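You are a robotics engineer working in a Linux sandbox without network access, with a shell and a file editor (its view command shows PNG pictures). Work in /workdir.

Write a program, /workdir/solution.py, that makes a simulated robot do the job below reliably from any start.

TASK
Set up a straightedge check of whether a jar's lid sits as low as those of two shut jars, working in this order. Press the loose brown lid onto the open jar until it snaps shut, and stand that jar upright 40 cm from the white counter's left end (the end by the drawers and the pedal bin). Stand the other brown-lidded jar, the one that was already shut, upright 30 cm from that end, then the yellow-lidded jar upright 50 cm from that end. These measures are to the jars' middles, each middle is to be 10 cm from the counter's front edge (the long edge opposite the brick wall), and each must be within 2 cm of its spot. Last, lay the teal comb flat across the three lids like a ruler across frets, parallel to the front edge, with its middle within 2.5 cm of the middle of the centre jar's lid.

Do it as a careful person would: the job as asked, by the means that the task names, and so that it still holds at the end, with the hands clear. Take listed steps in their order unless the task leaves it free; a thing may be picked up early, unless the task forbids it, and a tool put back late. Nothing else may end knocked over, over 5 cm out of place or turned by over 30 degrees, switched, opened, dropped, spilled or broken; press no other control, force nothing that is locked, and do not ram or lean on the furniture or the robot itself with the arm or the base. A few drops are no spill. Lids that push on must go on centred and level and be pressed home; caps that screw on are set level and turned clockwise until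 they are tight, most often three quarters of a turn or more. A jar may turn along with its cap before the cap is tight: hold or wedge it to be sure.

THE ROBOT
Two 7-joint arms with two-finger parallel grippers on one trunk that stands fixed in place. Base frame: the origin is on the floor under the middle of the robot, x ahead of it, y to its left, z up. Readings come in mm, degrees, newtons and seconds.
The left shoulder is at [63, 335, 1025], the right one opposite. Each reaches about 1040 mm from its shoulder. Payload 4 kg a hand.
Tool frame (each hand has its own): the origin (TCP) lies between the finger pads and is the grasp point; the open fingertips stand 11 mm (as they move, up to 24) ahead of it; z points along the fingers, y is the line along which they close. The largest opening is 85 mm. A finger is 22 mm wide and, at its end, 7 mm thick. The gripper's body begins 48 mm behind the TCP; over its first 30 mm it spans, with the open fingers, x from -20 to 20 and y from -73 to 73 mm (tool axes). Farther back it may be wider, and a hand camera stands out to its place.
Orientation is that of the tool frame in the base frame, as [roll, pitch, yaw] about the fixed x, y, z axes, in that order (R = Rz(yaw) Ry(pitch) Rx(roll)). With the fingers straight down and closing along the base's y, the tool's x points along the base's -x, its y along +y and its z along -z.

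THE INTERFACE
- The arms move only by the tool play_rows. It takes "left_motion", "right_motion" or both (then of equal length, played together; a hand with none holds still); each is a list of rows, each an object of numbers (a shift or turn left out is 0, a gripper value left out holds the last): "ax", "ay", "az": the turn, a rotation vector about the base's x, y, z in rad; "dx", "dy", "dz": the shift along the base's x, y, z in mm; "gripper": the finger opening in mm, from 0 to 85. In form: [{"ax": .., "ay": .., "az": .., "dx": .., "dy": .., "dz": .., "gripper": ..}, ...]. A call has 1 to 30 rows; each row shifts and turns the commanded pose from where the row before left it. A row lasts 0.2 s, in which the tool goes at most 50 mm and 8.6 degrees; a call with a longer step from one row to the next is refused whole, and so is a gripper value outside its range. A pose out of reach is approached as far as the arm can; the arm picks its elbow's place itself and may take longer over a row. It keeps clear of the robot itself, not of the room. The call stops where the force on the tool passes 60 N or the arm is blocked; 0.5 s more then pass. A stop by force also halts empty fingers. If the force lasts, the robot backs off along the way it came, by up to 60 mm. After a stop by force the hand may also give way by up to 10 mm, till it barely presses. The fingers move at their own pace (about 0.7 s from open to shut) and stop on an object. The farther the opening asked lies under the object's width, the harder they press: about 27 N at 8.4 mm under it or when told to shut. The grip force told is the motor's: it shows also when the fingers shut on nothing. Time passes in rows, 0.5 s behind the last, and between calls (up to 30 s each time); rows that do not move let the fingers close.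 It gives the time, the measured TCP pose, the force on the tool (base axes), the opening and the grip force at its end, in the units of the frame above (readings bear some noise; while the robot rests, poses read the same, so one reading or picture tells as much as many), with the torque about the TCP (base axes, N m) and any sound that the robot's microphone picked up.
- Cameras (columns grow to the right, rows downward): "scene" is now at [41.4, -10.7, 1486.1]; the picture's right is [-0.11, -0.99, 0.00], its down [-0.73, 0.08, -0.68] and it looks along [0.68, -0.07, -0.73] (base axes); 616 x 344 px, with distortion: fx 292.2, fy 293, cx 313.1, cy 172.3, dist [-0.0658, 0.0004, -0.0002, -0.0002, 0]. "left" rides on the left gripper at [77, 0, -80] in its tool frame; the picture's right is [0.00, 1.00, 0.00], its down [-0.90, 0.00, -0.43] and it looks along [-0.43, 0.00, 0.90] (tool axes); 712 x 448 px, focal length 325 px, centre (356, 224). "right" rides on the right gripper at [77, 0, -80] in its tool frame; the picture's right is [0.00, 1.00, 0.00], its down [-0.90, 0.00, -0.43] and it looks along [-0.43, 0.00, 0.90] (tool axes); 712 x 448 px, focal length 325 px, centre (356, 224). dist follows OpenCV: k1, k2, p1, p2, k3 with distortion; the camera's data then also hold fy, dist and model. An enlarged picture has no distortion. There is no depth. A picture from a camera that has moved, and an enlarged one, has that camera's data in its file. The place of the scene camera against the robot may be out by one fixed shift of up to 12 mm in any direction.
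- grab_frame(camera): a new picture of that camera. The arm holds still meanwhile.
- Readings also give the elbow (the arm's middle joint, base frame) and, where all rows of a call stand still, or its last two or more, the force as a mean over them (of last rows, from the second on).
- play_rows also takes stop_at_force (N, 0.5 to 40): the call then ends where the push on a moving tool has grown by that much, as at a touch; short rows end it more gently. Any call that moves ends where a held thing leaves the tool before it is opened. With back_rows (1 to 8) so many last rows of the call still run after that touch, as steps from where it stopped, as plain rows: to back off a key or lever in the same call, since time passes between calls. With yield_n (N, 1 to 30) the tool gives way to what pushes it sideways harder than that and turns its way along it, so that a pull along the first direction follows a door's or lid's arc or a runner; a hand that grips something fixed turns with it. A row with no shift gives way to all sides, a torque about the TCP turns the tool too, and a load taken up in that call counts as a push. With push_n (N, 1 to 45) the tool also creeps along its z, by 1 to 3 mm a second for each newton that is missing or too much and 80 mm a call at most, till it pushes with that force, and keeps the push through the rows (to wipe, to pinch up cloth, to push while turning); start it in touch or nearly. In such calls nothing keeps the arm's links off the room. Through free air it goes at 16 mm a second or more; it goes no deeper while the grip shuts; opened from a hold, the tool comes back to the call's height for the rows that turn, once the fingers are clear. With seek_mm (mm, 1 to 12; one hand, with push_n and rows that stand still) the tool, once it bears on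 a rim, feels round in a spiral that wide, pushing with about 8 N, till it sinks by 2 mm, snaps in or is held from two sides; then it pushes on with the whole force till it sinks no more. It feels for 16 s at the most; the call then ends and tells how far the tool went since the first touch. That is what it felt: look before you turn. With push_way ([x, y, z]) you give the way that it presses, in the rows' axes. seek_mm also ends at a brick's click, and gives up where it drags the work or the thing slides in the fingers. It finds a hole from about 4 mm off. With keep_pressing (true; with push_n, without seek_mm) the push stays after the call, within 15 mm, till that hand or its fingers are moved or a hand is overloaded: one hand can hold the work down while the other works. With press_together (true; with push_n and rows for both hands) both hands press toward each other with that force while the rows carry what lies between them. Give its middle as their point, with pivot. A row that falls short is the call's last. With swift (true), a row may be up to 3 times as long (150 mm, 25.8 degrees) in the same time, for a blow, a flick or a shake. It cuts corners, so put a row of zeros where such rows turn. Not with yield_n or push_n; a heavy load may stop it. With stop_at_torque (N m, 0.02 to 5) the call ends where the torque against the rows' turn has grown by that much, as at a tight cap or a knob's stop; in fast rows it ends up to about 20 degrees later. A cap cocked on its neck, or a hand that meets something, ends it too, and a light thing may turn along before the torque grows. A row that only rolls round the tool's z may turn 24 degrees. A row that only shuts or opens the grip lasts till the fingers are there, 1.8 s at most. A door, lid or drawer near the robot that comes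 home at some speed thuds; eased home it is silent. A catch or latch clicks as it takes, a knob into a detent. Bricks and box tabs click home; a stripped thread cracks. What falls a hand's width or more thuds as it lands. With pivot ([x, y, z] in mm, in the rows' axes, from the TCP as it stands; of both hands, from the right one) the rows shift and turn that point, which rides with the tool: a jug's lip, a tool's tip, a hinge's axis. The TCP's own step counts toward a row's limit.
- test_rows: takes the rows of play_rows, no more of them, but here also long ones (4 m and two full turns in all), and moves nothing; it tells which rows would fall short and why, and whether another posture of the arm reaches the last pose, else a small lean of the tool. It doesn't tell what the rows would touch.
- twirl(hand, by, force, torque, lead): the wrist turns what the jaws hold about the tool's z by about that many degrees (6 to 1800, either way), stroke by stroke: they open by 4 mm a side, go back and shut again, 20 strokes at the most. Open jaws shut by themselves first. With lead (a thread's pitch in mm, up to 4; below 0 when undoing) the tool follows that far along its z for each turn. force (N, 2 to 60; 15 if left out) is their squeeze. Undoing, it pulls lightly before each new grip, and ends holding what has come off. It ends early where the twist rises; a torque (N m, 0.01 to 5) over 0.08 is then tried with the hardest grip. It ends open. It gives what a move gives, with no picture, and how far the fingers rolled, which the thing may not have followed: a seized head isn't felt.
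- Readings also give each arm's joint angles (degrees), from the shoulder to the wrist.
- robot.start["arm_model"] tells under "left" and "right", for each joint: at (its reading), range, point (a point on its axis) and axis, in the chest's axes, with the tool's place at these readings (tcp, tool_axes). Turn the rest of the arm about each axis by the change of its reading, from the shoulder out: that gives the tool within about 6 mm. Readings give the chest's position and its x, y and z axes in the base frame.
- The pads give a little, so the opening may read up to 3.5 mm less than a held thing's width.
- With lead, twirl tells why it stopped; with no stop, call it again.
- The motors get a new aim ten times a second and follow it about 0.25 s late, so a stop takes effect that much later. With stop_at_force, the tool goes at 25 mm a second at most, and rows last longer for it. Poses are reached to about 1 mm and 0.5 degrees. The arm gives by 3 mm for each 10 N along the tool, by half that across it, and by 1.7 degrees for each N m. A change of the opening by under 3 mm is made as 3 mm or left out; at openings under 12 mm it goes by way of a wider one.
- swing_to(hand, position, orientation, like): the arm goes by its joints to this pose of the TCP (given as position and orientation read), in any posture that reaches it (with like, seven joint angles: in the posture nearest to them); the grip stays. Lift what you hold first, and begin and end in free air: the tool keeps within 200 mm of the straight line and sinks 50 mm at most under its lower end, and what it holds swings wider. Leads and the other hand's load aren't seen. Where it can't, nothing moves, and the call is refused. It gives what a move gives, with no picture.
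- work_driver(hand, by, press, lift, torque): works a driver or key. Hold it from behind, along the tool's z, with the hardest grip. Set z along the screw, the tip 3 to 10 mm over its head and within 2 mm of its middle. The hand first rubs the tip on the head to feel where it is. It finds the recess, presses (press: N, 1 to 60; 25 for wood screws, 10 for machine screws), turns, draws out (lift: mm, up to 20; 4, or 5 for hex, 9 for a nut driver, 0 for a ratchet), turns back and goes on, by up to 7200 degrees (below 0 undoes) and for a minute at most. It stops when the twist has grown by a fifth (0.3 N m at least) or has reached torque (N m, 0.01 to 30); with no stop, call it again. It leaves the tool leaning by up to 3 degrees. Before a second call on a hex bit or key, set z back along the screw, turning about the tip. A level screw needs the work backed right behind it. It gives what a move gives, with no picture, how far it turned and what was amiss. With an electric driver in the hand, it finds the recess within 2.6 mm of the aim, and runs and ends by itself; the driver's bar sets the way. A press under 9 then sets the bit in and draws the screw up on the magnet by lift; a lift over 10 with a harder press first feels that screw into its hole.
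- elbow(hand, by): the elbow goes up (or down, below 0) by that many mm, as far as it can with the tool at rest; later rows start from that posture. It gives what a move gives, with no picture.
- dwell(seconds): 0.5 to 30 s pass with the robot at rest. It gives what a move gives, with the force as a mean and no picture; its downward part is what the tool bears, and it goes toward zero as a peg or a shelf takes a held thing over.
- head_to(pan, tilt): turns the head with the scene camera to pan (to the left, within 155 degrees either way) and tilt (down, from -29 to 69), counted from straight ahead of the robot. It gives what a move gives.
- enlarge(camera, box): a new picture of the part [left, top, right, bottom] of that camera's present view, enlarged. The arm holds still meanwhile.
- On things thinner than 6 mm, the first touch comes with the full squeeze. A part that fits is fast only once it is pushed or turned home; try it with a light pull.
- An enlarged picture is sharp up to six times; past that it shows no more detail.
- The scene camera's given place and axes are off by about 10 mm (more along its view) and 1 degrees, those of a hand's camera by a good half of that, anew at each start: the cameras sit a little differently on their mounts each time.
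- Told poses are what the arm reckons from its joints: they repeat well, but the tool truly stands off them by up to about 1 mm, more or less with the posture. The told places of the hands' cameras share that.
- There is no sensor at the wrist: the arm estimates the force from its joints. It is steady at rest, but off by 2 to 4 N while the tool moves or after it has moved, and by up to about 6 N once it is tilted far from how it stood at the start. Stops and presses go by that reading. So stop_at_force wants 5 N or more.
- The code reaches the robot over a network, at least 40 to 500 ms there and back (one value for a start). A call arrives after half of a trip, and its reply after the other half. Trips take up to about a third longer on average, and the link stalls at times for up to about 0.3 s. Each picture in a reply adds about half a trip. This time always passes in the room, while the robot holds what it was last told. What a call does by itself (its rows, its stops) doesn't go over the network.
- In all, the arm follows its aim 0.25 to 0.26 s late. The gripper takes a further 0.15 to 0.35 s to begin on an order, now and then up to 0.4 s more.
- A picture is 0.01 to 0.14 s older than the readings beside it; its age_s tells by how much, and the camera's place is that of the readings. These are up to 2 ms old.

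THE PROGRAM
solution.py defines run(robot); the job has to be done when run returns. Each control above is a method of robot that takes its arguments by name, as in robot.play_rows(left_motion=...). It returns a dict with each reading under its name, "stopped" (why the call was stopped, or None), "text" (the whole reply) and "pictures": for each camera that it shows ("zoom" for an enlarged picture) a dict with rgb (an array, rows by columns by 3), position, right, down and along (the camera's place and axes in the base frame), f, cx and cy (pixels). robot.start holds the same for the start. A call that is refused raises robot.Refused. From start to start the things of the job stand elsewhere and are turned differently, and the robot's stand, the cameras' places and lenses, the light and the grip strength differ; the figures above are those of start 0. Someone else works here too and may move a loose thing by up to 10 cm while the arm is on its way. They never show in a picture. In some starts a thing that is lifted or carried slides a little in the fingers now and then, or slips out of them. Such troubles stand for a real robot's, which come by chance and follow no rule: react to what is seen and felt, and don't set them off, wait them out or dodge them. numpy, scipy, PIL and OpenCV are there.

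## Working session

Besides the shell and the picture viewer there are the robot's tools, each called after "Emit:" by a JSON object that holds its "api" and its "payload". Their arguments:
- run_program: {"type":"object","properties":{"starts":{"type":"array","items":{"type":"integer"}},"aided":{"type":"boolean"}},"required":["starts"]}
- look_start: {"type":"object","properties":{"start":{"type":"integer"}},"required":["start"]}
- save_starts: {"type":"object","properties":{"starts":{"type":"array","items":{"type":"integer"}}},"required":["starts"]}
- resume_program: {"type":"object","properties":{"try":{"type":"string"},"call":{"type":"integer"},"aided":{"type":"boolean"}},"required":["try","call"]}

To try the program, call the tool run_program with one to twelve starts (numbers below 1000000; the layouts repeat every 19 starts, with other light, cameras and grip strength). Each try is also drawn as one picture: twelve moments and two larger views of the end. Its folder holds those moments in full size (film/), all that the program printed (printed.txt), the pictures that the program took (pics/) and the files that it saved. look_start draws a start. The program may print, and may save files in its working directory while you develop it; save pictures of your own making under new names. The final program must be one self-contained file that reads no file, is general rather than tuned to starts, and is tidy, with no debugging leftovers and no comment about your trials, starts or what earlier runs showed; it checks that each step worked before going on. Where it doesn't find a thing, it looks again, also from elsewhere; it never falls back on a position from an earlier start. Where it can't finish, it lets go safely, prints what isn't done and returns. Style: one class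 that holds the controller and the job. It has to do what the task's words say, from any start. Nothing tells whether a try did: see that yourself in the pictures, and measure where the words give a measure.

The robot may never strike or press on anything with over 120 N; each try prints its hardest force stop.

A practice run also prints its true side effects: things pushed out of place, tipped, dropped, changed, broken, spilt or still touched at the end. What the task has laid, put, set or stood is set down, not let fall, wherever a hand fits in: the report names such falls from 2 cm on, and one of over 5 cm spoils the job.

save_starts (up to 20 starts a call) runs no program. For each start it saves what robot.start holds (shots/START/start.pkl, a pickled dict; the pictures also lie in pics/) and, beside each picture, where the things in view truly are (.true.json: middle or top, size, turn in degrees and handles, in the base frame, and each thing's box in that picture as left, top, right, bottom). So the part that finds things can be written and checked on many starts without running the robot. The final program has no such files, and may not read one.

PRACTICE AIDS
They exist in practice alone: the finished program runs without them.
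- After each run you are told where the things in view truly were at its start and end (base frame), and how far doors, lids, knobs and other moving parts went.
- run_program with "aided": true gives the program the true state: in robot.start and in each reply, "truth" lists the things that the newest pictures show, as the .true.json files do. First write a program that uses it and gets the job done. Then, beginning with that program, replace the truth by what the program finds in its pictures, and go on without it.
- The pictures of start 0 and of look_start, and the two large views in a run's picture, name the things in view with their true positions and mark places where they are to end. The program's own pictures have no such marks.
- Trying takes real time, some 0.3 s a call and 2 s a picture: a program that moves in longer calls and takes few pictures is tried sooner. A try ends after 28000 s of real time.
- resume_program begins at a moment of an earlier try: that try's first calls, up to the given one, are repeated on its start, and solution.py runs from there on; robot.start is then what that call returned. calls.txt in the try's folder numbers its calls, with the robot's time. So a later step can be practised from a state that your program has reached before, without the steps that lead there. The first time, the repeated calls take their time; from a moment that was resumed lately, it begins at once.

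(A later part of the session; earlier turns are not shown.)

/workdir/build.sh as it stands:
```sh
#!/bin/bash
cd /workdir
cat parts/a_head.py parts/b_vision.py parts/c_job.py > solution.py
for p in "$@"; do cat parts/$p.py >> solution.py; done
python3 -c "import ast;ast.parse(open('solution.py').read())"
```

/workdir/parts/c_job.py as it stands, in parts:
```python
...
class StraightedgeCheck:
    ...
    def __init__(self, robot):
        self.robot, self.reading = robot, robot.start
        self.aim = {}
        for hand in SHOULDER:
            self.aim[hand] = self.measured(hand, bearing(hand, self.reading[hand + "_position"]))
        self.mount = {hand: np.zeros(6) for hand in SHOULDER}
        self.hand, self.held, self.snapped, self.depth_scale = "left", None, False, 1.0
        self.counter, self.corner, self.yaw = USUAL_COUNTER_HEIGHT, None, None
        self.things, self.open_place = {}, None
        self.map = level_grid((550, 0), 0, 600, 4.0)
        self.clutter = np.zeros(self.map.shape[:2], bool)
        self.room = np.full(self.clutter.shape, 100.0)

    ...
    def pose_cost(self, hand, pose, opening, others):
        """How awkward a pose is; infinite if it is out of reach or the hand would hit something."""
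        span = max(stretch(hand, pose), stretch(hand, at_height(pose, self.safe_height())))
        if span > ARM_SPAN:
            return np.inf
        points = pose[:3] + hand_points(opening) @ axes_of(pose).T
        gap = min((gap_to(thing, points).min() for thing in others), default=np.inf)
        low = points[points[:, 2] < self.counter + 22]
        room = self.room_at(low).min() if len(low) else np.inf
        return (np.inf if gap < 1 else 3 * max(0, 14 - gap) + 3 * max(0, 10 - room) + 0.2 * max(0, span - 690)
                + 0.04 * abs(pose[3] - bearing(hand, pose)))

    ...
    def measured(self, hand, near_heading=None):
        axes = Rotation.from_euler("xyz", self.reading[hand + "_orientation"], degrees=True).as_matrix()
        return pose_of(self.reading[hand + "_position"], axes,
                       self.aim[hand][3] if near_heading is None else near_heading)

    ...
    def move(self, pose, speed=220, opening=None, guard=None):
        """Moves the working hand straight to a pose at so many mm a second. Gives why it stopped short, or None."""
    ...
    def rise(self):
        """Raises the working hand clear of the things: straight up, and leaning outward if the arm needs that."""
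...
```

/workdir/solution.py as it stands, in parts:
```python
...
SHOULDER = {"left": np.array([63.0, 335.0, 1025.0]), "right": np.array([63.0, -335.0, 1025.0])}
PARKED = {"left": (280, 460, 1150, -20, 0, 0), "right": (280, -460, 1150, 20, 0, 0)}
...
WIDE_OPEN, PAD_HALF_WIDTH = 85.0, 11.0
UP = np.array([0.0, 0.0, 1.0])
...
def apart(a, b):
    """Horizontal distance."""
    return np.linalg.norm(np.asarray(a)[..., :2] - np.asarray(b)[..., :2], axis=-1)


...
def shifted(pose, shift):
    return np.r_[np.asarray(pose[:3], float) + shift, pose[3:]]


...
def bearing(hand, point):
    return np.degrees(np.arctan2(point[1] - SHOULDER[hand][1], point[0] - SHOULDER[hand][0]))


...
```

```bash
cd /workdir; sed -n 400,790p parts/c_job.py
```

```text
            for turn in range(-180, 181, step):
                heading = (wrap(thing.yaw, 180) if name == "comb" else self.yaw) + turn
                for along in alongs:
                    pose = self.grip_pose(name, thing.top, thing.normal, heading, lean, along)
                    picks.append((self.pose_cost(hand, pose, opening, others) + 0.4 * abs(along), pose, along))
                puts.append((self.placing_cost(hand, name, goal, self.yaw + turn, lean), self.yaw + turn))
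            options += [(a + b + 0.7 * lean + 0.15 * abs(heading - pose[3]) + 4 * (hand != self.hand),
                         hand, lean, pose, along, heading)
                        for (a, pose, along), (b, heading) in product(picks, puts) if a + b < np.inf]
        for _, hand, lean, pose, along, heading in sorted(options, key=lambda option: option[0]):
            headings = np.linspace(pose[3], heading, len(route))
            if all(stretch(hand, self.grip_pose(name, point, UP, h, lean, along)) <= ARM_SPAN
                   for point, h in zip(route, headings)):
                return SimpleNamespace(hand=hand, lean=lean, pick=pose, along=along, heading=heading,
                                       route=route, headings=headings, source=thing.top, goal=goal)
        return None

    def route(self, name, goal):
        """Waypoints for a thing's top. A jar goes low and round the others where there is a way."""
        thing = self.things[name]
        above = self.counter + SHUT_HEIGHT + 13 + THICKNESS.get(name, SHUT_HEIGHT)
        best = (np.inf, [at_height(thing.top, above), at_height(goal, above)])
        if name in THICKNESS:
            return best[1]
        start, end = (at_height(point, self.counter + SHUT_HEIGHT + LIFT) for point in (thing.top, goal))
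        tall = np.array([t.top for other, t in self.things.items() if other != name and other not in THICKNESS])
        side = np.cross(UP, end - start) / max(apart(start, end), 1)
        for offset, first, second in product(range(-160, 161, 10), (0, 0.15, 0.3, 0.5), (0.55, 0.7, 0.85, 1)):
            corners = [start, *(start + part * (end - start) + offset * side for part in (first, second)), end]
            points = np.vstack([np.linspace(a, b, 15) for a, b in zip(corners, corners[1:])])
            gap = apart(points[:, None], tall).min(axis=1) - 2 * LID_RADIUS - 8
            inside = self.edge_gap(points)
            if gap.min() < min(gap[0], gap[-1], 4) - 1 or inside.min() < min(inside[0], inside[-1], 45) - 1:
                continue
            cost = (apart(points[1:], points[:-1]).sum() + 8 * max(0, 16 - gap.min())
                    + 2 * max(0, JAR_RADIUS + 5 - self.room_at(points).min()))
            if cost < best[0] - 0.1:
                best = (cost, corners if offset else [start, end])
        return best[1]

    def poke_pose(self, thing, point, shift=0.0):
        """The hand and the pose that put the shut fingertips on a point of a thing's top and can slide it."""
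        others = [t for t in self.things.values() if t is not thing and apart(t.top, thing.top) > 10]
        options = []
        for hand, lean, turn in product(SHOULDER, range(0, 46, 5), range(-180, 181, 15)):
            pose = np.array([0, 0, 0, self.yaw + turn, lean, 0])
            pose[:3] = point - axes_of(pose) @ [-PAD_HALF_WIDTH * (lean > 0), 0, tip_depth(0)]
            cost = max(self.pose_cost(hand, end, 0, others) for end in (pose, shifted(pose, shift)))
            options.append((cost + lean + 4 * (hand != self.hand), hand, pose))
        cost, hand, pose = min(options, key=lambda option: option[0])
        if cost == np.inf:
            raise RuntimeError("no hand can get at a thing that has to be moved")
        return hand, pose

    def free_place(self, name):
        """The nearest place for a thing's top that is clear of the other things and of the jars' spots."""
        thing = self.things[name]
        others = [t for other, t in self.things.items() if other != name]
        others += [SimpleNamespace(kind="open", top=self.spot(jar), normal=UP) for jar in SPOTS]

        def cost(place):
            outline = footprint(thing, place, self.yaw)
            gap = min(gap_to(other, outline).min() for other in others)
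            return (apart(place, thing.top) + 20 * max(0, 48 - gap) + 20 * max(0, 18 - self.room_at(outline).min())
                    + 50 * max(0, 20 - self.edge_gap(outline).min()))

        place = min((self.on_counter(s, d) for s in range(80, 661, 15) for d in range(60, 271, 10)), key=cost)
        return place + THICKNESS.get(name, SHUT_HEIGHT) * UP

    def on_counter(self, from_end, from_front):
        return at_height(self.corner + from_end * way(self.yaw) + from_front * way(self.yaw + 90), self.counter)

    def spot(self, name):
        return self.on_counter(*SPOTS[name]) + SHUT_HEIGHT * UP

    def edge_gap(self, points):
        """How far inside the front edge and the left end the points are."""
        return np.minimum((points - self.corner) @ way(self.yaw), (points - self.corner) @ way(self.yaw + 90))

    def room_at(self, points):
        """The distance from each point to the nearest clutter on the counter."""
        return map_coordinates(self.room, ((points - self.map[0, 0])[:, :2] / 4.0).T, order=1, mode="nearest")

    def mark_obstacle(self, pose, opening):
        for side in (-1, 1):
            self.clutter |= apart(self.map, pose[:3] + axes_of(pose) @ finger_points(opening, side)[1]) < 6
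        self.room = 4.0 * distance_transform_edt(~self.clutter)

    # ------------------------------------------------------------ looking

    def survey(self):
        """Finds the counter's edges, calibrates both hand cameras and finds the things."""
        for self.hand in ("right", "left"):
            self.move(shifted(self.aim[self.hand], max(PARKED[self.hand][2] - self.aim[self.hand][2], 0) * UP))
            self.move(PARKED[self.hand], opening=WIDE_OPEN)
        for pan, tilt in ((0, 56), (-20, 50), (20, 62)):
            self.robot.head_to(pan=pan, tilt=tilt)
            found = fit_corner(*counter_edges(self.picture("scene"), (550, 0), 520, self.counter),
                               np.arange(-90, 90, 0.5))
            if found:
                break
        else:
            raise RuntimeError("the counter's corner is not in view")
        self.corner, self.yaw = found
        views = self.calibrate("right", [(560, 150), (380, 150)]) + self.calibrate("left", [(330, 150), (170, 150)])
        self.measure_counter(views)
        self.identify(views)

    def calibrate(self, hand, stations):
        """Looks over the counter, then at one lid from several sides, to learn how the camera truly sits."""
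        self.hand = hand
        overviews, views = [self.view_from_above(self.on_counter(*station)) for station in stations], []
        for _ in range(3):
            lids = [lid for view in overviews[-len(stations):] for lid in find_lids(
                view, *sight_area(view, self.counter), (self.counter + LID_HEIGHT, self.counter + SHUT_HEIGHT))]
            if lids:
                target = min(lids, key=lambda lid: (not lid.exact, apart(lid.top, SHOULDER[hand]))).top
                for turn, lean, aside in ((80, 0, 0), (25, 40, 60), (-25, 10, -60), (-80, 0, 0)):
                    heading = bearing(hand, target) + turn
                    self.travel(self.viewing_pose(hand, target + aside * way(heading + 90), 170, heading, lean))
                    views.append(self.picture(hand))
                fit = fit_mount(overviews + views, self.counter)
                if fit:
                    self.mount[hand], self.counter = fit
                    for view in overviews:
                        remount(view, self.mount[hand])
                    return overviews
            overviews += [self.view_from_above(self.on_counter(s, 200)) for s in (200, 550)]
        raise RuntimeError(f"the {hand} camera shows no lid to be calibrated on")

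    def measure_counter(self, views):
        for station in ((120, 120), (450, 120), None):
            edges = [counter_edges(view, *sight_area(view, self.counter), self.counter) for view in views]
            edges = [(points[keep], normals[keep]) for view, (points, normals) in zip(views, edges)
                     for keep in [np.sum((points - view.origin) * normals, axis=1) > -10]]
            found = fit_corner(*(np.vstack(column) for column in zip(*edges)),
                               self.yaw + np.arange(-5, 5, 0.25), self.corner)
            if found:
                self.corner, self.yaw = found
                return
            if station:
                views.append(self.view_from_above(self.on_counter(*station)))
        raise RuntimeError("the counter's edges can't be made out")

    def identify(self, views):
        """Names the things: the newest good sighting of each counts."""
        more = [("left", 200, 150), ("right", 560, 150), ("left", 400, 220), ("right", 680, 200), ("left", 100, 250)]
        while True:
            for view in views:
                for found in sorted(self.all_sightings(view), key=lambda f: f.exact):
                    low = found.top[2] < self.counter + 30
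                    name = {"open": "centre jar", "yellow": "yellow jar", "comb": "comb",
                            "brown": "lid" if low else "brown jar"}[found.kind]
                    known = self.things.get(name)
                    if known is None or (found.likeness > known.likeness if found.kind == "open" else found.exact):
                        self.things[name] = found
            if len(self.things) == 5 and (self.things["centre jar"].likeness > 0.5 or not more):
                break
            if not more:
                missing = {"lid", "comb", *SPOTS} - set(self.things)
                self.things = {}
                raise RuntimeError("not found: " + ", ".join(sorted(missing)))
            self.hand, *station = more.pop(0)
            views.append(self.view_from_above(self.on_counter(*station)))
        for view in views:
            self.map_clutter(view)

    def find(self, name):
        """Looks for a thing from above its last place, then from elsewhere. Gives the names of all that it saw."""
        last, kind = self.things[name].top, self.things[name].kind
        stations = (self.on_counter(s, d) for s, d in ((200, 150), (420, 180), (620, 160), (350, 330)))
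        for number, place in enumerate([last, None, *stations]):
            if place is None:
                self.travel(PARKED[self.hand])
                hints = sorted(self.head_sightings(kind), key=lambda hint: apart(hint, last))
                known = [t.top for other, t in self.things.items() if other != name and t.kind == kind]
                place = next((hint for hint in hints if all(apart(hint, top) > 55 for top in known)),
                             last + 60 * way(self.yaw + 90))
            if number or apart(place, SHOULDER[self.hand]) > 800:
                self.hand = min(SHOULDER, key=lambda hand: apart(place, SHOULDER[hand]))
            view = self.view_from_above(place, 270 if number == 0 else 320)
            seen = self.update(view)
            if name not in seen and apart(self.things[name].top, place) > 12 and self.things[name].top is not last:
                view = self.view_from_above(self.things[name].top, 270)
                seen = self.update(view)
            self.map_clutter(view)
            if name in seen:
                self.notice_loose_lid()
                return seen
        raise RuntimeError(f"the {name} is not to be found lying or standing the right way up")

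    def notice_loose_lid(self):
        """If the centre jar's lid turns out to lie on the counter, the jar counts as open again."""
        if "lid" not in self.things and self.things["centre jar"].top[2] < self.counter + 25:
            self.things["lid"] = self.things["centre jar"]
            self.things["centre jar"] = SimpleNamespace(kind="open", top=self.open_place, normal=UP, yaw=0.0)
            self.find("centre jar")

    def resight(self, view, thing, leeway):
        """Whether a view shows a thing within so many mm of where it is thought to be; refines its place."""
        for found in self.sightings(view, thing.kind, thing.top, 60, thing.normal):
            top = at_level(view, found.top, thing.top[2])
            if misplaced(thing, top) < leeway or slant(thing.normal) > 6:
                self.depth_scale = 1.0
                if found.exact and slant(thing.normal) <= 6:
                    thing.top, thing.yaw = top, found.yaw
                    self.depth_scale = np.clip((top - view.origin)[2] / (found.top - view.origin)[2], 0.97, 1.03)
                return True
        return False

    def update(self, view):
        """Matches what a view shows to the known things. Gives the names of those whose place is now sure."""
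        sightings, seen = self.all_sightings(view), set()
        for kind in ("comb", "open", "brown", "yellow"):
            found = sorted((f for f in sightings if f.kind == kind), key=lambda f: not f.exact)[:3]
            names = [name for name, thing in self.things.items() if thing.kind == kind]

            def place(sighting, name):
                return sighting.top if sighting.exact else at_level(view, sighting.top, self.things[name].top[2])

            def cost(sighting, name):
                if name is None:
                    return np.sqrt(500 if sighting.exact else 150)
                return np.sqrt(np.linalg.norm(place(sighting, name) - self.things[name].top))

            best = min(permutations(names + [None] * len(found), len(found)),
                       key=lambda order: sum(map(cost, found, order)))
            for sighting, name in zip(found, best):
                if name is None:
                    continue
                thing, top = self.things[name], place(sighting, name)
                if sighting.exact:
                    thing.top, thing.normal, thing.yaw = top, sighting.normal, sighting.yaw
                elif misplaced(thing, top) > 12:
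                    thing.top, thing.yaw = top, sighting.yaw
                if sighting.exact or name in SPOTS and self.under_comb(thing):
                    seen.add(name)
        return seen

    def all_sightings(self, view):
        """Everything of the job that a hand camera's view shows on the counter."""
        area, top = sight_area(view, self.counter), self.counter + SHUT_HEIGHT
        lids, jar = find_lids(view, *area, (self.counter + LID_HEIGHT, top)), self.things.get("centre jar")
        for lid, z in product(lids, (self.counter + LID_HEIGHT, top)):
            if abs(lid.top[2] - z) < 2 + 3e-5 * np.sum((lid.top - view.origin) ** 2) and slant(lid.normal) < 3.5:
                lid.top, lid.normal = at_level(view, lid.top, z), UP
        if jar and jar.kind == "open" and not any(lid.exact and apart(lid.top, jar.top) < 130 for lid in lids):
            for leaning in find_leaning_lid(view, jar.top, self.counter):
                lids = [leaning] + [lid for lid in lids if apart(lid.top, leaning.top) > 50]
        found = lids + find_comb(view, *area, (self.counter + COMB_HEIGHT, top + COMB_HEIGHT))
        if jar is None or jar.kind == "open" and all(apart(lid.top, jar.top) > 45 for lid in lids):
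            found += self.sightings(view, "open", *area)[:1]
        return [f for f in found if self.edge_gap(f.top) > 0 and f.top[2] > self.counter - 15]

    def sightings(self, view, kind, middle, half, facing=UP):
        """The things of one kind that a view shows over the counter, round a point and at about its height."""
        if kind == "comb":
            found = find_comb(view, middle, 2 * half, [middle[2]])
        elif kind == "open":
            jar = self.things.get("centre jar")
            found = [f for f in find_open_jar(view, middle, half, self.counter)
                     if jar is None or apart(f.top, jar.top) < 130 or f.likeness > 0.6]
        else:
            found = [lid for lid in find_lids(view, middle, half, [middle[2]], facing) if lid.kind == kind]
        return [f for f in found if self.edge_gap(f.top) > 0]

    def head_sightings(self, kind):
        """Rough places of things of one kind, from the head camera."""
        middle = self.on_counter(380, 150) + {"comb": COMB_HEIGHT, "open": RIM_HEIGHT}.get(kind, 30) * UP
        view = self.picture("scene")
        return [at_level(view, found.top, middle[2]) for found in self.sightings(view, kind, middle, 350)]

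    def map_clutter(self, view):
        """Notes where the counter is not bare, leaving out the things of the job."""
        grid = self.map + (self.counter + 3) * UP
        smooth = np.log(cv2.GaussianBlur(view.light, (0, 0), 1.0))
        rough = np.hypot(*np.gradient(smooth)) > 0.03
        shown = (sample(view, view.seen, grid) > 0.99) & (apart(grid, view.origin) < view.origin[2] - self.counter)
        for thing in self.things.values():
            for z in np.linspace(self.counter, thing.top[2], 4):
                shown &= gap_to(thing, at_level(view, grid, z) - 30 * UP) > 16
        bare = sample(view, cv2.blur((view.plain & ~rough).astype(np.float32), (5, 5)), grid) > 0.6
        self.clutter[shown] = ~bare[shown]
        self.clutter &= self.edge_gap(grid) > 12
        self.room = 4.0 * distance_transform_edt(~self.clutter)

    def viewing_pose(self, hand, target, distance, heading, lean):
        """A pose that has the camera facing a point, or as near to that as the arm reaches."""
        pose = np.array([0, 0, 0, heading, lean, 0.0])
        axes = axes_of(pose)
        pose[:3] = target - axes @ (CAMERA_PLACE + distance * CAMERA_WAY)
        return self.within_reach(hand, at_height(pose, max(pose[2], self.safe_height())))

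    @staticmethod
    def within_reach(hand, pose):
        inward = unit((SHOULDER[hand] - pose[:3]) * [1, 1, 0])
        for shift in sorted(range(-150, 400, 10), key=abs):
            if stretch(hand, shifted(pose, shift * inward)) <= ARM_SPAN - 15:
                return shifted(pose, shift * inward)
        raise RuntimeError("a place to look from is out of reach")

    def view_from_above(self, point, height=310):
        target = at_height(point, self.counter)
        self.travel(self.viewing_pose(self.hand, target, height, bearing(self.hand, target), 22), opening=WIDE_OPEN)
        return self.picture(self.hand)

    def picture(self, camera):
        view = make_view(self.robot.grab_frame(camera=camera)["pictures"][camera])
        if camera in SHOULDER:
            remount(view, self.mount[camera])
            pose, fingers = self.measured(camera), np.zeros(view.seen.shape, np.uint8)
            for side in (-1, 1):
                points = pose[:3] + finger_points(self.reading[camera + "_grip_width"], side) @ axes_of(pose).T
                cv2.fillConvexPoly(fingers, cv2.convexHull(project(view, points).astype(np.int32)), 1)
            margin = 9 if self.mount[camera].any() else 45
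            view.seen &= cv2.dilate(fingers, np.ones((margin, margin))) == 0
        return view

    # ------------------------------------------------------------ moving

    def measured(self, hand, near_heading=None):
        axes = Rotation.from_euler("xyz", self.reading[hand + "_orientation"], degrees=True).as_matrix()
        return pose_of(self.reading[hand + "_position"], axes,
                       self.aim[hand][3] if near_heading is None else near_heading)

    def play(self, rows, **options):
        self.reading = self.robot.play_rows(**{self.hand + "_motion": rows}, **options)
        self.snapped |= "snap" in self.reading.get("heard", "")
        if self.holding():
            self.follow_hand()
        return self.reading["stopped"]

    def move(self, pose, speed=220, opening=None, guard=None):
        """Moves the working hand straight to a pose at so many mm a second. Gives why it stopped short, or None."""
        start, pose = self.aim[self.hand], np.array(pose, float)
        turn = np.abs(pose[3:] - start[3:]).sum()
        count = int(max(1, np.ceil(np.linalg.norm(pose[:3] - start[:3]) / (0.2 * speed)), np.ceil(turn / 8)))
        poses, rows = np.linspace(start, pose, count + 1), []
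        for before, after in zip(poses, poses[1:]):
            rotation = Rotation.from_matrix(axes_of(after) @ axes_of(before).T).as_rotvec()
            rows.append(dict(zip(("dx", "dy", "dz", "ax", "ay", "az"), map(float, [*(after - before)[:3], *rotation]))))
        if opening is not None:
            rows[0]["gripper"] = float(opening)
        was_holding = self.holding()
        for first in range(0, count, 30):
            stop = self.play(rows[first:first + 30], **({"stop_at_force": guard} if guard else {}))
            self.aim[self.hand] = poses[min(first + 30, count)]
            if stop or "out of reach" in self.reading["text"]:
                reached = poses[np.argmin(np.linalg.norm(poses[:, :3] - self.measured(self.hand)[:3], axis=1))]
                now = self.measured(self.hand, reached[3])
                self.aim[self.hand] = np.r_[now[:3], pose[3:]] if stop and turn < 1 else now
                if was_holding and not self.holding():
                    self.follow_hand()
                return stop
        return None

    def rise(self):
        """Raises the working hand clear of the things: straight up, and leaning outward if the arm needs that."""
        height = self.safe_height()
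        if self.aim[self.hand][2] < height - 1:
            self.move(at_height(self.aim[self.hand], height), speed=120)
        if self.aim[self.hand][2] < height - 5:
            pose = self.aim[self.hand]
            self.move([*pose[:2], height, pose[3], max(pose[4], 0) + 10, 0], speed=60)

    def travel(self, pose, opening=None):
        """Takes the working hand to a pose over the things, with the other hand out of the way."""
        working = self.hand
        for self.hand in SHOULDER:
            if self.hand != working and apart(self.aim[self.hand], PARKED[self.hand]) > 20:
                self.rise()
                self.move(PARKED[self.hand])
        self.hand = working
        self.rise()
        self.move(pose, opening=opening)

    def withdraw(self):
        """Sets down whatever is held and takes the hands clear."""
        self.release()
        self.travel(PARKED[self.hand])


def run(robot):
    StraightedgeCheck(robot).run()
```

```bash
cd /workdir; cat parts/z_dev.py parts/x_hook.py tmp/chk.py; ls runs
```

```text
# ---- development only: log beliefs against the truth
import pickle, traceback
class Dev(StraightedgeCheck):
    def __init__(s, robot):
        super().__init__(robot); s.truth=None; s.saved=[]
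    def tru(s, thing):
        T=s.truth or []
        nm={'open':'body butter jar','comb':'comb'}.get(thing.kind,'lid')
        T=[t for t in T if t['name']==nm]
        if not T: return ''
        t=min(T,key=lambda t:apart(t['centre'],thing.top))
        e=thing.top-np.r_[t['centre'][:2],t['foot_top_z'][1]]
        return 'err(%.1f %.1f %.1f'%tuple(e)+(' yaw %.1f'%wrap(thing.yaw-t['yaw'],180) if nm=='comb' else '')+(' truetilt %s'%t['tilt'] if t['tilt'] else '')+')'
    def desc(s,n,t): return f"{n} {np.round(t.top,1)} sl {slant(t.normal):.1f} {s.tru(t)}"
    def play(s, rows, **o):
        r=super().play(rows,**o); h=s.hand; l=s.reading
        print(f"   t={l['t']} {h[0]} {np.round(s.measured(h),1).tolist()} Fz={l[h+'_ft_force'][2]} w={l[h+'_grip_width']} g={l[h+'_grasp_force']} {o or ''} {(r or '')[:90]} {l.get('heard','')}", [x for x in l['text'].split('\n') if 'short' in x and not r] or '')
        return r
    def picture(s, camera):
        grab=s.robot.grab_frame; got={}
        class P:
            def __getattr__(_,k): return getattr(real,k)
            def grab_frame(_,**k):
                r=grab(**k); got.update(r); return r
        real=s.robot; s.robot=P()
        try: v=super().picture(camera)
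        finally: s.robot=real
        s.truth=got.get('truth')
        s.saved.append(dict(camera=camera,pic=got['pictures'][camera],truth=s.truth,mount=s.mount.get(camera),reading={k:v for k,v in s.reading.items() if k not in('pictures','truth')},held=s.held and s.held.kind,who=[f.name for f in traceback.extract_stack()[-4:-1]]))
        print('   PIC',len(s.saved)-1,camera,s.saved[-1]['who'])
        return v
    def update(s,view):
        r=super().update(view); print('  seen:',' | '.join(n[:6]+' '+(s.tru(s.things[n]) or str(np.round(s.things[n].top))) for n in r)); return r
    def resight(s,view,thing,leeway):
        r=super().resight(view,thing,leeway); print('  resight',r,s.desc('',thing)); return r
    def check_held(s):
        b=s.held.top.copy() if s.held is not None else 0
        r=super().check_held()
        print('  held:', s.desc('',s.held)+f' change {np.round(s.held.top-b,1)}' if r is not None else 'LOST'); return r
    def calibrate(s,hand,st):
        r=super().calibrate(hand,st); m=s.mount[hand]; print('MOUNT',hand,np.round(m[:3],1),np.round(np.degrees(m[3:]),2),'counter %.1f'%s.counter); return r
    def survey(s):
        super().survey()
        T=[t for t in s.robot.start.get('truth',[]) if t['name'].startswith('counter')]
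        print('CORNER',np.round(s.corner[:2],1),'%.2f'%s.yaw, 'err %s'%np.round((s.corner-(np.array(T[0]['top'])-410*way(-45)-130*way(45)))[:2],1) if T else '')
        for n,t in s.things.items(): print('THING',s.desc(n,t))
    def plan(s,name,goal):
        p=super().plan(name,goal); print('  plan',name,p and (p.hand,p.lean,round(p.pick[3]),round(p.heading),p.along,np.round(p.route).tolist())); return p
    def sight_jar(s,plan):
        r=super().sight_jar(plan); print('  jar',r,s.desc('',s.things['centre jar'])); return r
    def run(s):
        try: super().run()
        except Exception: traceback.print_exc(); print(traceback.format_exc())
        pickle.dump(dict(saved=s.saved,clutter=s.clutter,counter=s.counter,corner=s.corner,yaw=s.yaw,mount=s.mount),open('log.pkl','wb'))
        print(' '*3000)
def run(robot):
    Dev(robot).run()

import copy
class Hook(Dev):
    MOVES, SLIPS = 1, 4
    def __init__(s, robot):
        super().__init__(robot); s.rng=np.random.default_rng(int(robot.start['pictures']['scene']['rgb'].sum())+SEED); s.secret=False
        s.moves,s.slips=s.MOVES,s.SLIPS; s.spin=0
    def width(s,thing): return 64 if thing.kind=='open' else super().width(thing)
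    def set_down(s):
        if s.secret and s.spin and s.holding():
            s.move(s.aim[s.hand]+[0,0,0,s.spin,0,0],speed=50)
        super().set_down()
    def next_step(s):
        todo=['lid','centre jar'] if 'lid' in s.things else [n for n in SPOTS if not s.stands(n)][:1] or ([] if s.comb_lies() else ['comb'])
        if todo and s.moves and s.rng.random()<0.4:
            name=s.rng.choice(todo) if s.rng.random()<0.7 else s.rng.choice(list(s.things))
            t=s.things[name]; old=copy.copy(t); others=[o for o in s.things.values() if o is not t]
            for _ in range(200):
                top=at_height(t.top+s.rng.uniform(40,100)*way(s.rng.uniform(0,360)),s.counter+THICKNESS.get(name,RIM_HEIGHT if t.kind=='open' else SHUT_HEIGHT))
                o=footprint(t,top,s.yaw)*[1,1,0]+s.counter*UP
                if min(gap_to(x,o).min() for x in others)>8 and s.edge_gap(o).min()>10 and s.room_at(o).min()>8 and s.plan_ok(name,top): break
            else: top=None
            if top is not None:
                s.moves-=1; s.secret=True; s.spin=0
                print('HOOK move',name[:6],np.round(top-t.top)[:2]); s.put(name,top); s.secret=False
                s.things[name].top,s.things[name].yaw=old.top,old.yaw; print('HOOKED')
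        return super().next_step()
    def plan_ok(s,name,top): return StraightedgeCheck.plan(s,name,top) is not None
    def move(s,pose,speed=220,opening=None,guard=None):
        a=s.aim[s.hand]; pose=np.array(pose,float)
        if not s.secret and s.slips and s.holding() and not guard and apart(a,pose)>25 and s.rng.random()<(.55 if s.held.kind=='comb' else .5 if s.held is s.things.get('lid') else .05):
            s.slips-=1+(s.held.kind!='comb'); f=s.rng.uniform(0.1,1)
            print('HOOK slip',s.held.kind,'%.2f'%f)
            super().move(a+f*(pose-a),speed); s.play([{'gripper':min(s.width(s.held)+8,85)}]); s.follow_hand()
            s.play([{'gripper':s.width(s.held)-12}])
            return 'left the tool'
        return super().move(pose,speed,opening,guard)
SEED=0
def run(robot):
    Hook(robot).run()
import sys,re,glob
for d in sys.argv[1:]:
    t=open(d+'/printed.txt').read()
    steps=[l[:34] for l in t.split('\n') if re.match(r'(Shutting|Standing|Setting|Laying|Done|Stopped|Traceback|HOOK )',l)]
    steps=[re.sub(r'Shutting the open jar.','L',re.sub(r'Standing the (\w).*',r'\1',re.sub(r'Laying the comb.','K',re.sub(r'Done.*','Done',s)))) for s in steps]
    big=[m for m in re.findall(r'change \[([^]]*)\]',t) if max(abs(float(x)) for x in m.split())>2.5]
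    print(d,' '.join(steps),'| sights',len(re.findall(r'  jar (True|False)',t)),'snap',t.count('snap'),'thud',t.count('thud'),'LOST',t.count('LOST'),'resightF',t.count('resight False'),'plans',t.count('  plan '),'pics',t.count('PIC'),'reach',t.count('out of reach'),'None',len(re.findall('plan .* None',t)),'slides',big)
002_start0
003_start0
004_start1
004_start2
004_start3
004_start4
004_start5
004_start6
005_start10
005_start11
005_start13
005_start16
005_start17
005_start7
005_start8
005_start9
006_start0
007_start12
007_start13
007_start14
007_start15
007_start17
007_start5
008_start13
008_start5
009_start13
009_start5
010_start13
010_start5
011_start13
011_start5
012_start0
012_start1
012_start13
012_start2
012_start3
012_start4
012_start6
012_start7
013_start10
013_start11
013_start14
013_start16
013_start8
013_start9
014_start11
014_start12
014_start14
014_start15
014_start17
014_start18
```

```bash
cd /workdir; python3 - <<'EOF'
p='parts/c_job.py'
t=open(p).read()
old='''        for self.hand in ("right", "left"):
            self.move(shifted(self.aim[self.hand], max(PARKED[self.hand][2] - self.aim[self.hand][2], 0) * UP))
            self.move(PARKED[self.hand], opening=WIDE_OPEN)
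'''
new='''        for hand in ("right", "left"):
            self.hand = hand
            self.move(shifted(self.aim[hand], max(PARKED[hand][2] - self.aim[hand][2], 0) * UP))
            self.move(PARKED[hand], opening=WIDE_OPEN)
'''
assert old in t; t=t.replace(old,new)
old='''        working = self.hand
        for self.hand in SHOULDER:
            if self.hand != working and apart(self.aim[self.hand], PARKED[self.hand]) > 20:
                self.rise()
                self.move(PARKED[self.hand])
        self.hand = working
        self.rise()
'''
new='''        working, other = self.hand, "right" if self.hand == "left" else "left"
        if apart(self.aim[other], PARKED[other]) > 20:
            self.hand = other
            self.rise()
            self.move(PARKED[other])
            self.hand = working
        self.rise()
'''
assert old in t; t=t.replace(old,new)
old='''                + 0.04 * abs(pose[3] - bearing(hand, pose)))'''
new='''                + 0.04 * abs(pose[3] - bearing(hand, pose)) + 0.5 * abs(pose[5]))'''
assert old in t; t=t.replace(old,new)
old='''        self.aim = {}
        for hand in SHOULDER:
            self.aim[hand] = self.measured(hand, bearing(hand, self.reading[hand + "_position"]))
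'''
new='''        self.aim = {hand: self.measured(hand, bearing(hand, self.reading[hand + "_position"])) for hand in SHOULDER}
'''
assert old in t; t=t.replace(old,new)
open(p,'w').write(t)
EOF
./build.sh; awk 'length>120{print FILENAME": "FNR": "length}' solution.py; python3 -m pyflakes solution.py 2>&1 | head; ./build.sh z_dev x_hook
```

```text
python3.13: No module named pyflakes
```

Emit:
{"api": "run_program", "payload": {"starts": [17,11,15,14,5,3], "aided": true}}

```text
start 17: the program ran to its end; ended at 292 s after 158 calls; force stops 0; side effects: none; picture: runs/015_start17/film.png
truly, at the start (base frame, mm): body butter jar middle [368.0, 85.0, 925.0], turned -45.0 degrees; counter front strip top [523.0, -56.0, 900.0], turned -45.0 degrees; body butter jar middle [594.0, -226.0, 925.0], turned -45.0 degrees; clay mask jar middle [679.0, -127.0, 925.0], turned -45.0 degrees; comb middle [547.0, 24.0, 902.0], turned -45.0 degrees; lid middle [297.0, 156.0, 905.0], turned -45.0 degrees; kitchen scale tare button middle [455.0, 243.0, 919.0], slid to -0.0 (shut 0.0, open 2.0); kitchen scale middle [477.0, 343.0, 909.0], turned -45.0 degrees; lid middle [594.0, -226.0, 948.0], turned -45.0 degrees; hand mirror middle [601.0, 241.0, 906.0], turned 48.0 degrees; lid middle [679.0, -127.0, 948.0], turned -45.0 degrees; spray bottle trigger middle [603.0, 541.0, 1125.0], turned to -0.0 degrees (shut 0.0, open 20.0); spray bottle middle [633.0, 520.0, 1035.0], turned -35.0 degrees; sponge middle [746.0, 407.0, 916.0]
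truly, at the end (base frame, mm): body butter jar middle [368.0, 86.0, 925.0], turned -45.0 degrees; counter front strip top [523.0, -56.0, 900.0], turned -45.0 degrees; body butter jar middle [594.0, -226.0, 925.0], turned -45.0 degrees; clay mask jar middle [679.0, -127.0, 925.0], turned -45.0 degrees; comb middle [547.0, 24.0, 902.0], turned -45.0 degrees; lid middle [295.0, 50.0, 905.0], turned -91.0 degrees; kitchen scale tare button middle [455.0, 243.0, 919.0], slid to -0.0 (shut 0.0, open 2.0); kitchen scale middle [477.0, 343.0, 909.0], turned -45.0 degrees; spray bottle trigger middle [603.0, 541.0, 1125.0], turned to -0.0 degrees (shut 0.0, open 20.0); lid middle [679.0, -127.0, 948.0], turned -45.0 degrees; spray bottle middle [633.0, 520.0, 1035.0], turned -35.0 degrees; hand mirror middle [601.0, 241.0, 906.0], turned 48.0 degrees
truly, parts that move: kitchen scale tare button slides from 0 (shut) to 2 (open) mm: -0 at the start, -0 to -0 on the way, -0 at the end; spray bottle trigger turns from 0 (shut) to 20 (open) degrees: -0 at the start, -0 to -0 on the way, -0 at the end; outlet switch turns from -12 (shut) to 12 (open) degrees: -12 at the start, -12 to -12 on the way, -12 at the end

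start 11: the program ran to its end; ended at 307 s after 189 calls; force stops 0; side effects: none; picture: runs/015_start11/film.png
truly, at the start (base frame, mm): body butter jar middle [422.0, 55.0, 925.0], turned -97.0 degrees; counter front strip top [559.0, -92.0, 900.0], turned -45.0 degrees; body butter jar middle [629.0, -261.0, 925.0], turned -45.0 degrees; clay mask jar middle [714.0, -162.0, 925.0], turned -45.0 degrees; comb middle [620.0, -12.0, 902.0], turned -45.0 degrees; lid middle [332.0, 120.0, 905.0], turned -45.0 degrees; kitchen scale tare button middle [491.0, 208.0, 919.0], slid to -0.0 (shut 0.0, open 2.0); lid middle [629.0, -261.0, 948.0], turned -45.0 degrees; kitchen scale middle [513.0, 308.0, 909.0], turned -45.0 degrees; lid middle [714.0, -162.0, 948.0], turned -45.0 degrees; hand mirror middle [636.0, 205.0, 906.0], turned 48.0 degrees
truly, at the end (base frame, mm): body butter jar middle [531.0, -107.0, 925.0], turned -105.0 degrees; body butter jar middle [458.0, -37.0, 925.0], turned -45.0 degrees; clay mask jar middle [600.0, -177.0, 925.0], turned -45.0 degrees; comb middle [533.0, -103.0, 955.0], turned -45.0 degrees; lid middle [531.0, -107.0, 948.0], turned -45.0 degrees; spray bottle trigger middle [638.0, 506.0, 1125.0], turned to -0.0 degrees (shut 0.0, open 20.0); kitchen scale middle [513.0, 308.0, 909.0], turned -45.0 degrees; kitchen scale tare button middle [491.0, 208.0, 919.0], slid to -0.0 (shut 0.0, open 2.0); spray bottle middle [668.0, 485.0, 1035.0], turned -35.0 degrees
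truly, parts that move: kitchen scale tare button slides from 0 (shut) to 2 (open) mm: -0 at the start, -0 to -0 on the way, -0 at the end; spray bottle trigger turns from 0 (shut) to 20 (open) degrees: -0 at the start, -0 to -0 on the way, -0 at the end; outlet switch turns from -12 (shut) to 12 (open) degrees: -12 at the start, -12 to -12 on the way, -12 at the end

start 15: the program ran to its end; ended at 362 s after 241 calls; force stops 0; side effects: none; picture: runs/015_start15/film.png
truly, at the start (base frame, mm): body butter jar middle [474.0, 49.0, 925.0], turned -45.0 degrees; counter front strip top [629.0, -92.0, 900.0], turned -45.0 degrees; body butter jar middle [700.0, -262.0, 925.0], turned -45.0 degrees; clay mask jar middle [785.0, -163.0, 925.0], turned -45.0 degrees; comb middle [680.0, -9.0, 902.0], turned -45.0 degrees; lid middle [403.0, 120.0, 905.0], turned -45.0 degrees; lid middle [700.0, -262.0, 948.0], turned -45.0 degrees; kitchen scale tare button middle [561.0, 208.0, 919.0], slid to -0.0 (shut 0.0, open 2.0); kitchen scale middle [583.0, 308.0, 909.0], turned -45.0 degrees; lid middle [785.0, -163.0, 948.0], turned -45.0 degrees
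truly, at the end (base frame, mm): body butter jar middle [601.0, -106.0, 925.0], turned -44.0 degrees; body butter jar middle [527.0, -36.0, 925.0], turned -45.0 degrees; clay mask jar middle [671.0, -177.0, 925.0], turned -45.0 degrees; comb middle [602.0, -106.0, 955.0], turned -45.0 degrees; lid middle [601.0, -106.0, 948.0], turned -78.0 degrees; kitchen scale middle [583.0, 308.0, 909.0], turned -45.0 degrees; spray bottle trigger middle [709.0, 505.0, 1125.0], turned to -0.0 degrees (shut 0.0, open 20.0)
truly, parts that move: kitchen scale tare button slides from 0 (shut) to 2 (open) mm: -0 at the start, -0 to -0 on the way, -0 at the end; spray bottle trigger turns from 0 (shut) to 20 (open) degrees: -0 at the start, -0 to -0 on the way, -0 at the end; outlet switch turns from -12 (shut) to 12 (open) degrees: -12 at the start, -12 to -12 on the way, -12 at the end; top drawer slides from 0 (shut) to 485 (open) mm: -0 at the start, -0 to -0 on the way, -0 at the end; second drawer slides from 0 (shut) to 485 (open) mm: 0 at the start, 0 to 0 on the way, 0 at the end

start 14: the program ran to its end; ended at 267 s after 159 calls; force stops 0; side effects: none; picture: runs/015_start14/film.png
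truly, at the start (base frame, mm): body butter jar middle [438.0, 85.0, 925.0], turned -45.0 degrees; counter front strip top [594.0, -56.0, 900.0], turned -45.0 degrees; body butter jar middle [665.0, -226.0, 925.0], turned -45.0 degrees; clay mask jar middle [750.0, -127.0, 925.0], turned -45.0 degrees; comb middle [643.0, 9.0, 902.0], turned -45.0 degrees; lid middle [368.0, 156.0, 905.0], turned -45.0 degrees; lid middle [665.0, -226.0, 948.0], turned -45.0 degrees; kitchen scale tare button middle [526.0, 243.0, 919.0], slid to -0.0 (shut 0.0, open 2.0); lid middle [750.0, -127.0, 948.0], turned -45.0 degrees; kitchen scale middle [548.0, 343.0, 909.0], turned -45.0 degrees
truly, at the end (base frame, mm): body butter jar middle [564.0, -73.0, 925.0], turned -43.0 degrees; body butter jar middle [495.0, 0.0, 925.0], turned -45.0 degrees; clay mask jar middle [637.0, -143.0, 925.0], turned -45.0 degrees; comb middle [564.0, -72.0, 955.0], turned -45.0 degrees; lid middle [564.0, -73.0, 948.0], turned -42.0 degrees; kitchen scale middle [548.0, 343.0, 909.0], turned -45.0 degrees; kitchen scale tare button middle [526.0, 243.0, 919.0], slid to -0.0 (shut 0.0, open 2.0); spray bottle trigger middle [673.0, 541.0, 1125.0], turned to -0.0 degrees (shut 0.0, open 20.0)
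truly, parts that move: kitchen scale tare button slides from 0 (shut) to 2 (open) mm: -0 at the start, -0 to -0 on the way, -0 at the end; spray bottle trigger turns from 0 (shut) to 20 (open) degrees: -0 at the start, -0 to -0 on the way, -0 at the end; outlet switch turns from -12 (shut) to 12 (open) degrees: -12 at the start, -12 to -12 on the way, -12 at the end; second drawer slides from 0 (shut) to 485 (open) mm: 0 at the start, 0 to 0 on the way, 0 at the end

start 5: the program ran to its end; ended at 353 s after 208 calls; force stops 0; side effects: none; picture: runs/015_start5/film.png
truly, at the start (base frame, mm): body butter jar middle [403.0, 120.0, 925.0], turned -45.0 degrees; counter front strip top [559.0, -21.0, 900.0], turned -45.0 degrees; body butter jar middle [629.0, -191.0, 925.0], turned -45.0 degrees; clay mask jar middle [714.0, -92.0, 925.0], turned -45.0 degrees; comb middle [616.0, 52.0, 902.0], turned -45.0 degrees; lid middle [332.0, 191.0, 905.0], turned -45.0 degrees; kitchen scale tare button middle [491.0, 279.0, 919.0], slid to -0.0 (shut 0.0, open 2.0); kitchen scale middle [513.0, 378.0, 909.0], turned -45.0 degrees; lid middle [629.0, -191.0, 948.0], turned -45.0 degrees; hand mirror middle [637.0, 276.0, 906.0], turned 48.0 degrees; spray bottle trigger middle [638.0, 576.0, 1125.0], turned to -0.0 degrees (shut 0.0, open 20.0); lid middle [714.0, -92.0, 948.0], turned -45.0 degrees
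truly, at the end (base frame, mm): body butter jar middle [529.0, -36.0, 925.0], turned -47.0 degrees; body butter jar middle [458.0, 33.0, 925.0], turned -45.0 degrees; clay mask jar middle [598.0, -107.0, 925.0], turned -45.0 degrees; comb middle [529.0, -37.0, 955.0], turned -45.0 degrees; lid middle [529.0, -36.0, 948.0], turned -47.0 degrees; kitchen scale middle [513.0, 378.0, 909.0], turned -45.0 degrees; kitchen scale tare button middle [491.0, 279.0, 919.0], slid to -0.0 (shut 0.0, open 2.0); spray bottle trigger middle [638.0, 576.0, 1125.0], turned to -0.0 degrees (shut 0.0, open 20.0); spray bottle middle [668.0, 555.0, 1035.0], turned -35.0 degrees
truly, parts that move: kitchen scale tare button slides from 0 (shut) to 2 (open) mm: -0 at the start, -0 to -0 on the way, -0 at the end; spray bottle trigger turns from 0 (shut) to 20 (open) degrees: -0 at the start, -0 to -0 on the way, -0 at the end; outlet switch turns from -12 (shut) to 12 (open) degrees: -12 at the start, -12 to -12 on the way, -12 at the end; second drawer slides from 0 (shut) to 485 (open) mm: 0 at the start, 0 to 0 on the way, 0 at the end

start 3: the program ran to its end; ended at 278 s after 192 calls; force stops 0; side effects: none; picture: runs/015_start3/film.png
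truly, at the start (base frame, mm): body butter jar middle [476.0, 66.0, 925.0], turned 123.0 degrees; counter front strip top [629.0, -92.0, 900.0], turned -45.0 degrees; body butter jar middle [700.0, -261.0, 925.0], turned -45.0 degrees; clay mask jar middle [785.0, -162.0, 925.0], turned -45.0 degrees; comb middle [672.0, -7.0, 902.0], turned -45.0 degrees; lid middle [403.0, 120.0, 905.0], turned -45.0 degrees; kitchen scale tare button middle [561.0, 208.0, 919.0], slid to -0.0 (shut 0.0, open 2.0); lid middle [700.0, -261.0, 948.0], turned -45.0 degrees; kitchen scale middle [583.0, 308.0, 909.0], turned -45.0 degrees; lid middle [785.0, -162.0, 948.0], turned -45.0 degrees
truly, at the end (base frame, mm): body butter jar middle [602.0, -110.0, 925.0], turned 124.0 degrees; body butter jar middle [528.0, -38.0, 925.0], turned -44.0 degrees; clay mask jar middle [672.0, -180.0, 925.0], turned -45.0 degrees; comb middle [601.0, -109.0, 955.0], turned -45.0 degrees; lid middle [602.0, -110.0, 948.0], turned -45.0 degrees; kitchen scale middle [583.0, 308.0, 909.0], turned -45.0 degrees; spray bottle trigger middle [709.0, 506.0, 1125.0], turned to -0.0 degrees (shut 0.0, open 20.0)
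truly, parts that move: kitchen scale tare button slides from 0 (shut) to 2 (open) mm: -0 at the start, -0 to -0 on the way, -0 at the end; spray bottle trigger turns from 0 (shut) to 20 (open) degrees: -0 at the start, -0 to -0 on the way, -0 at the end; outlet switch turns from -12 (shut) to 12 (open) degrees: -12 at the start, -12 to -12 on the way, -12 at the end; second drawer slides from 0 (shut) to 485 (open) mm: 0 at the start, 0 to 0 on the way, 0 at the end
```

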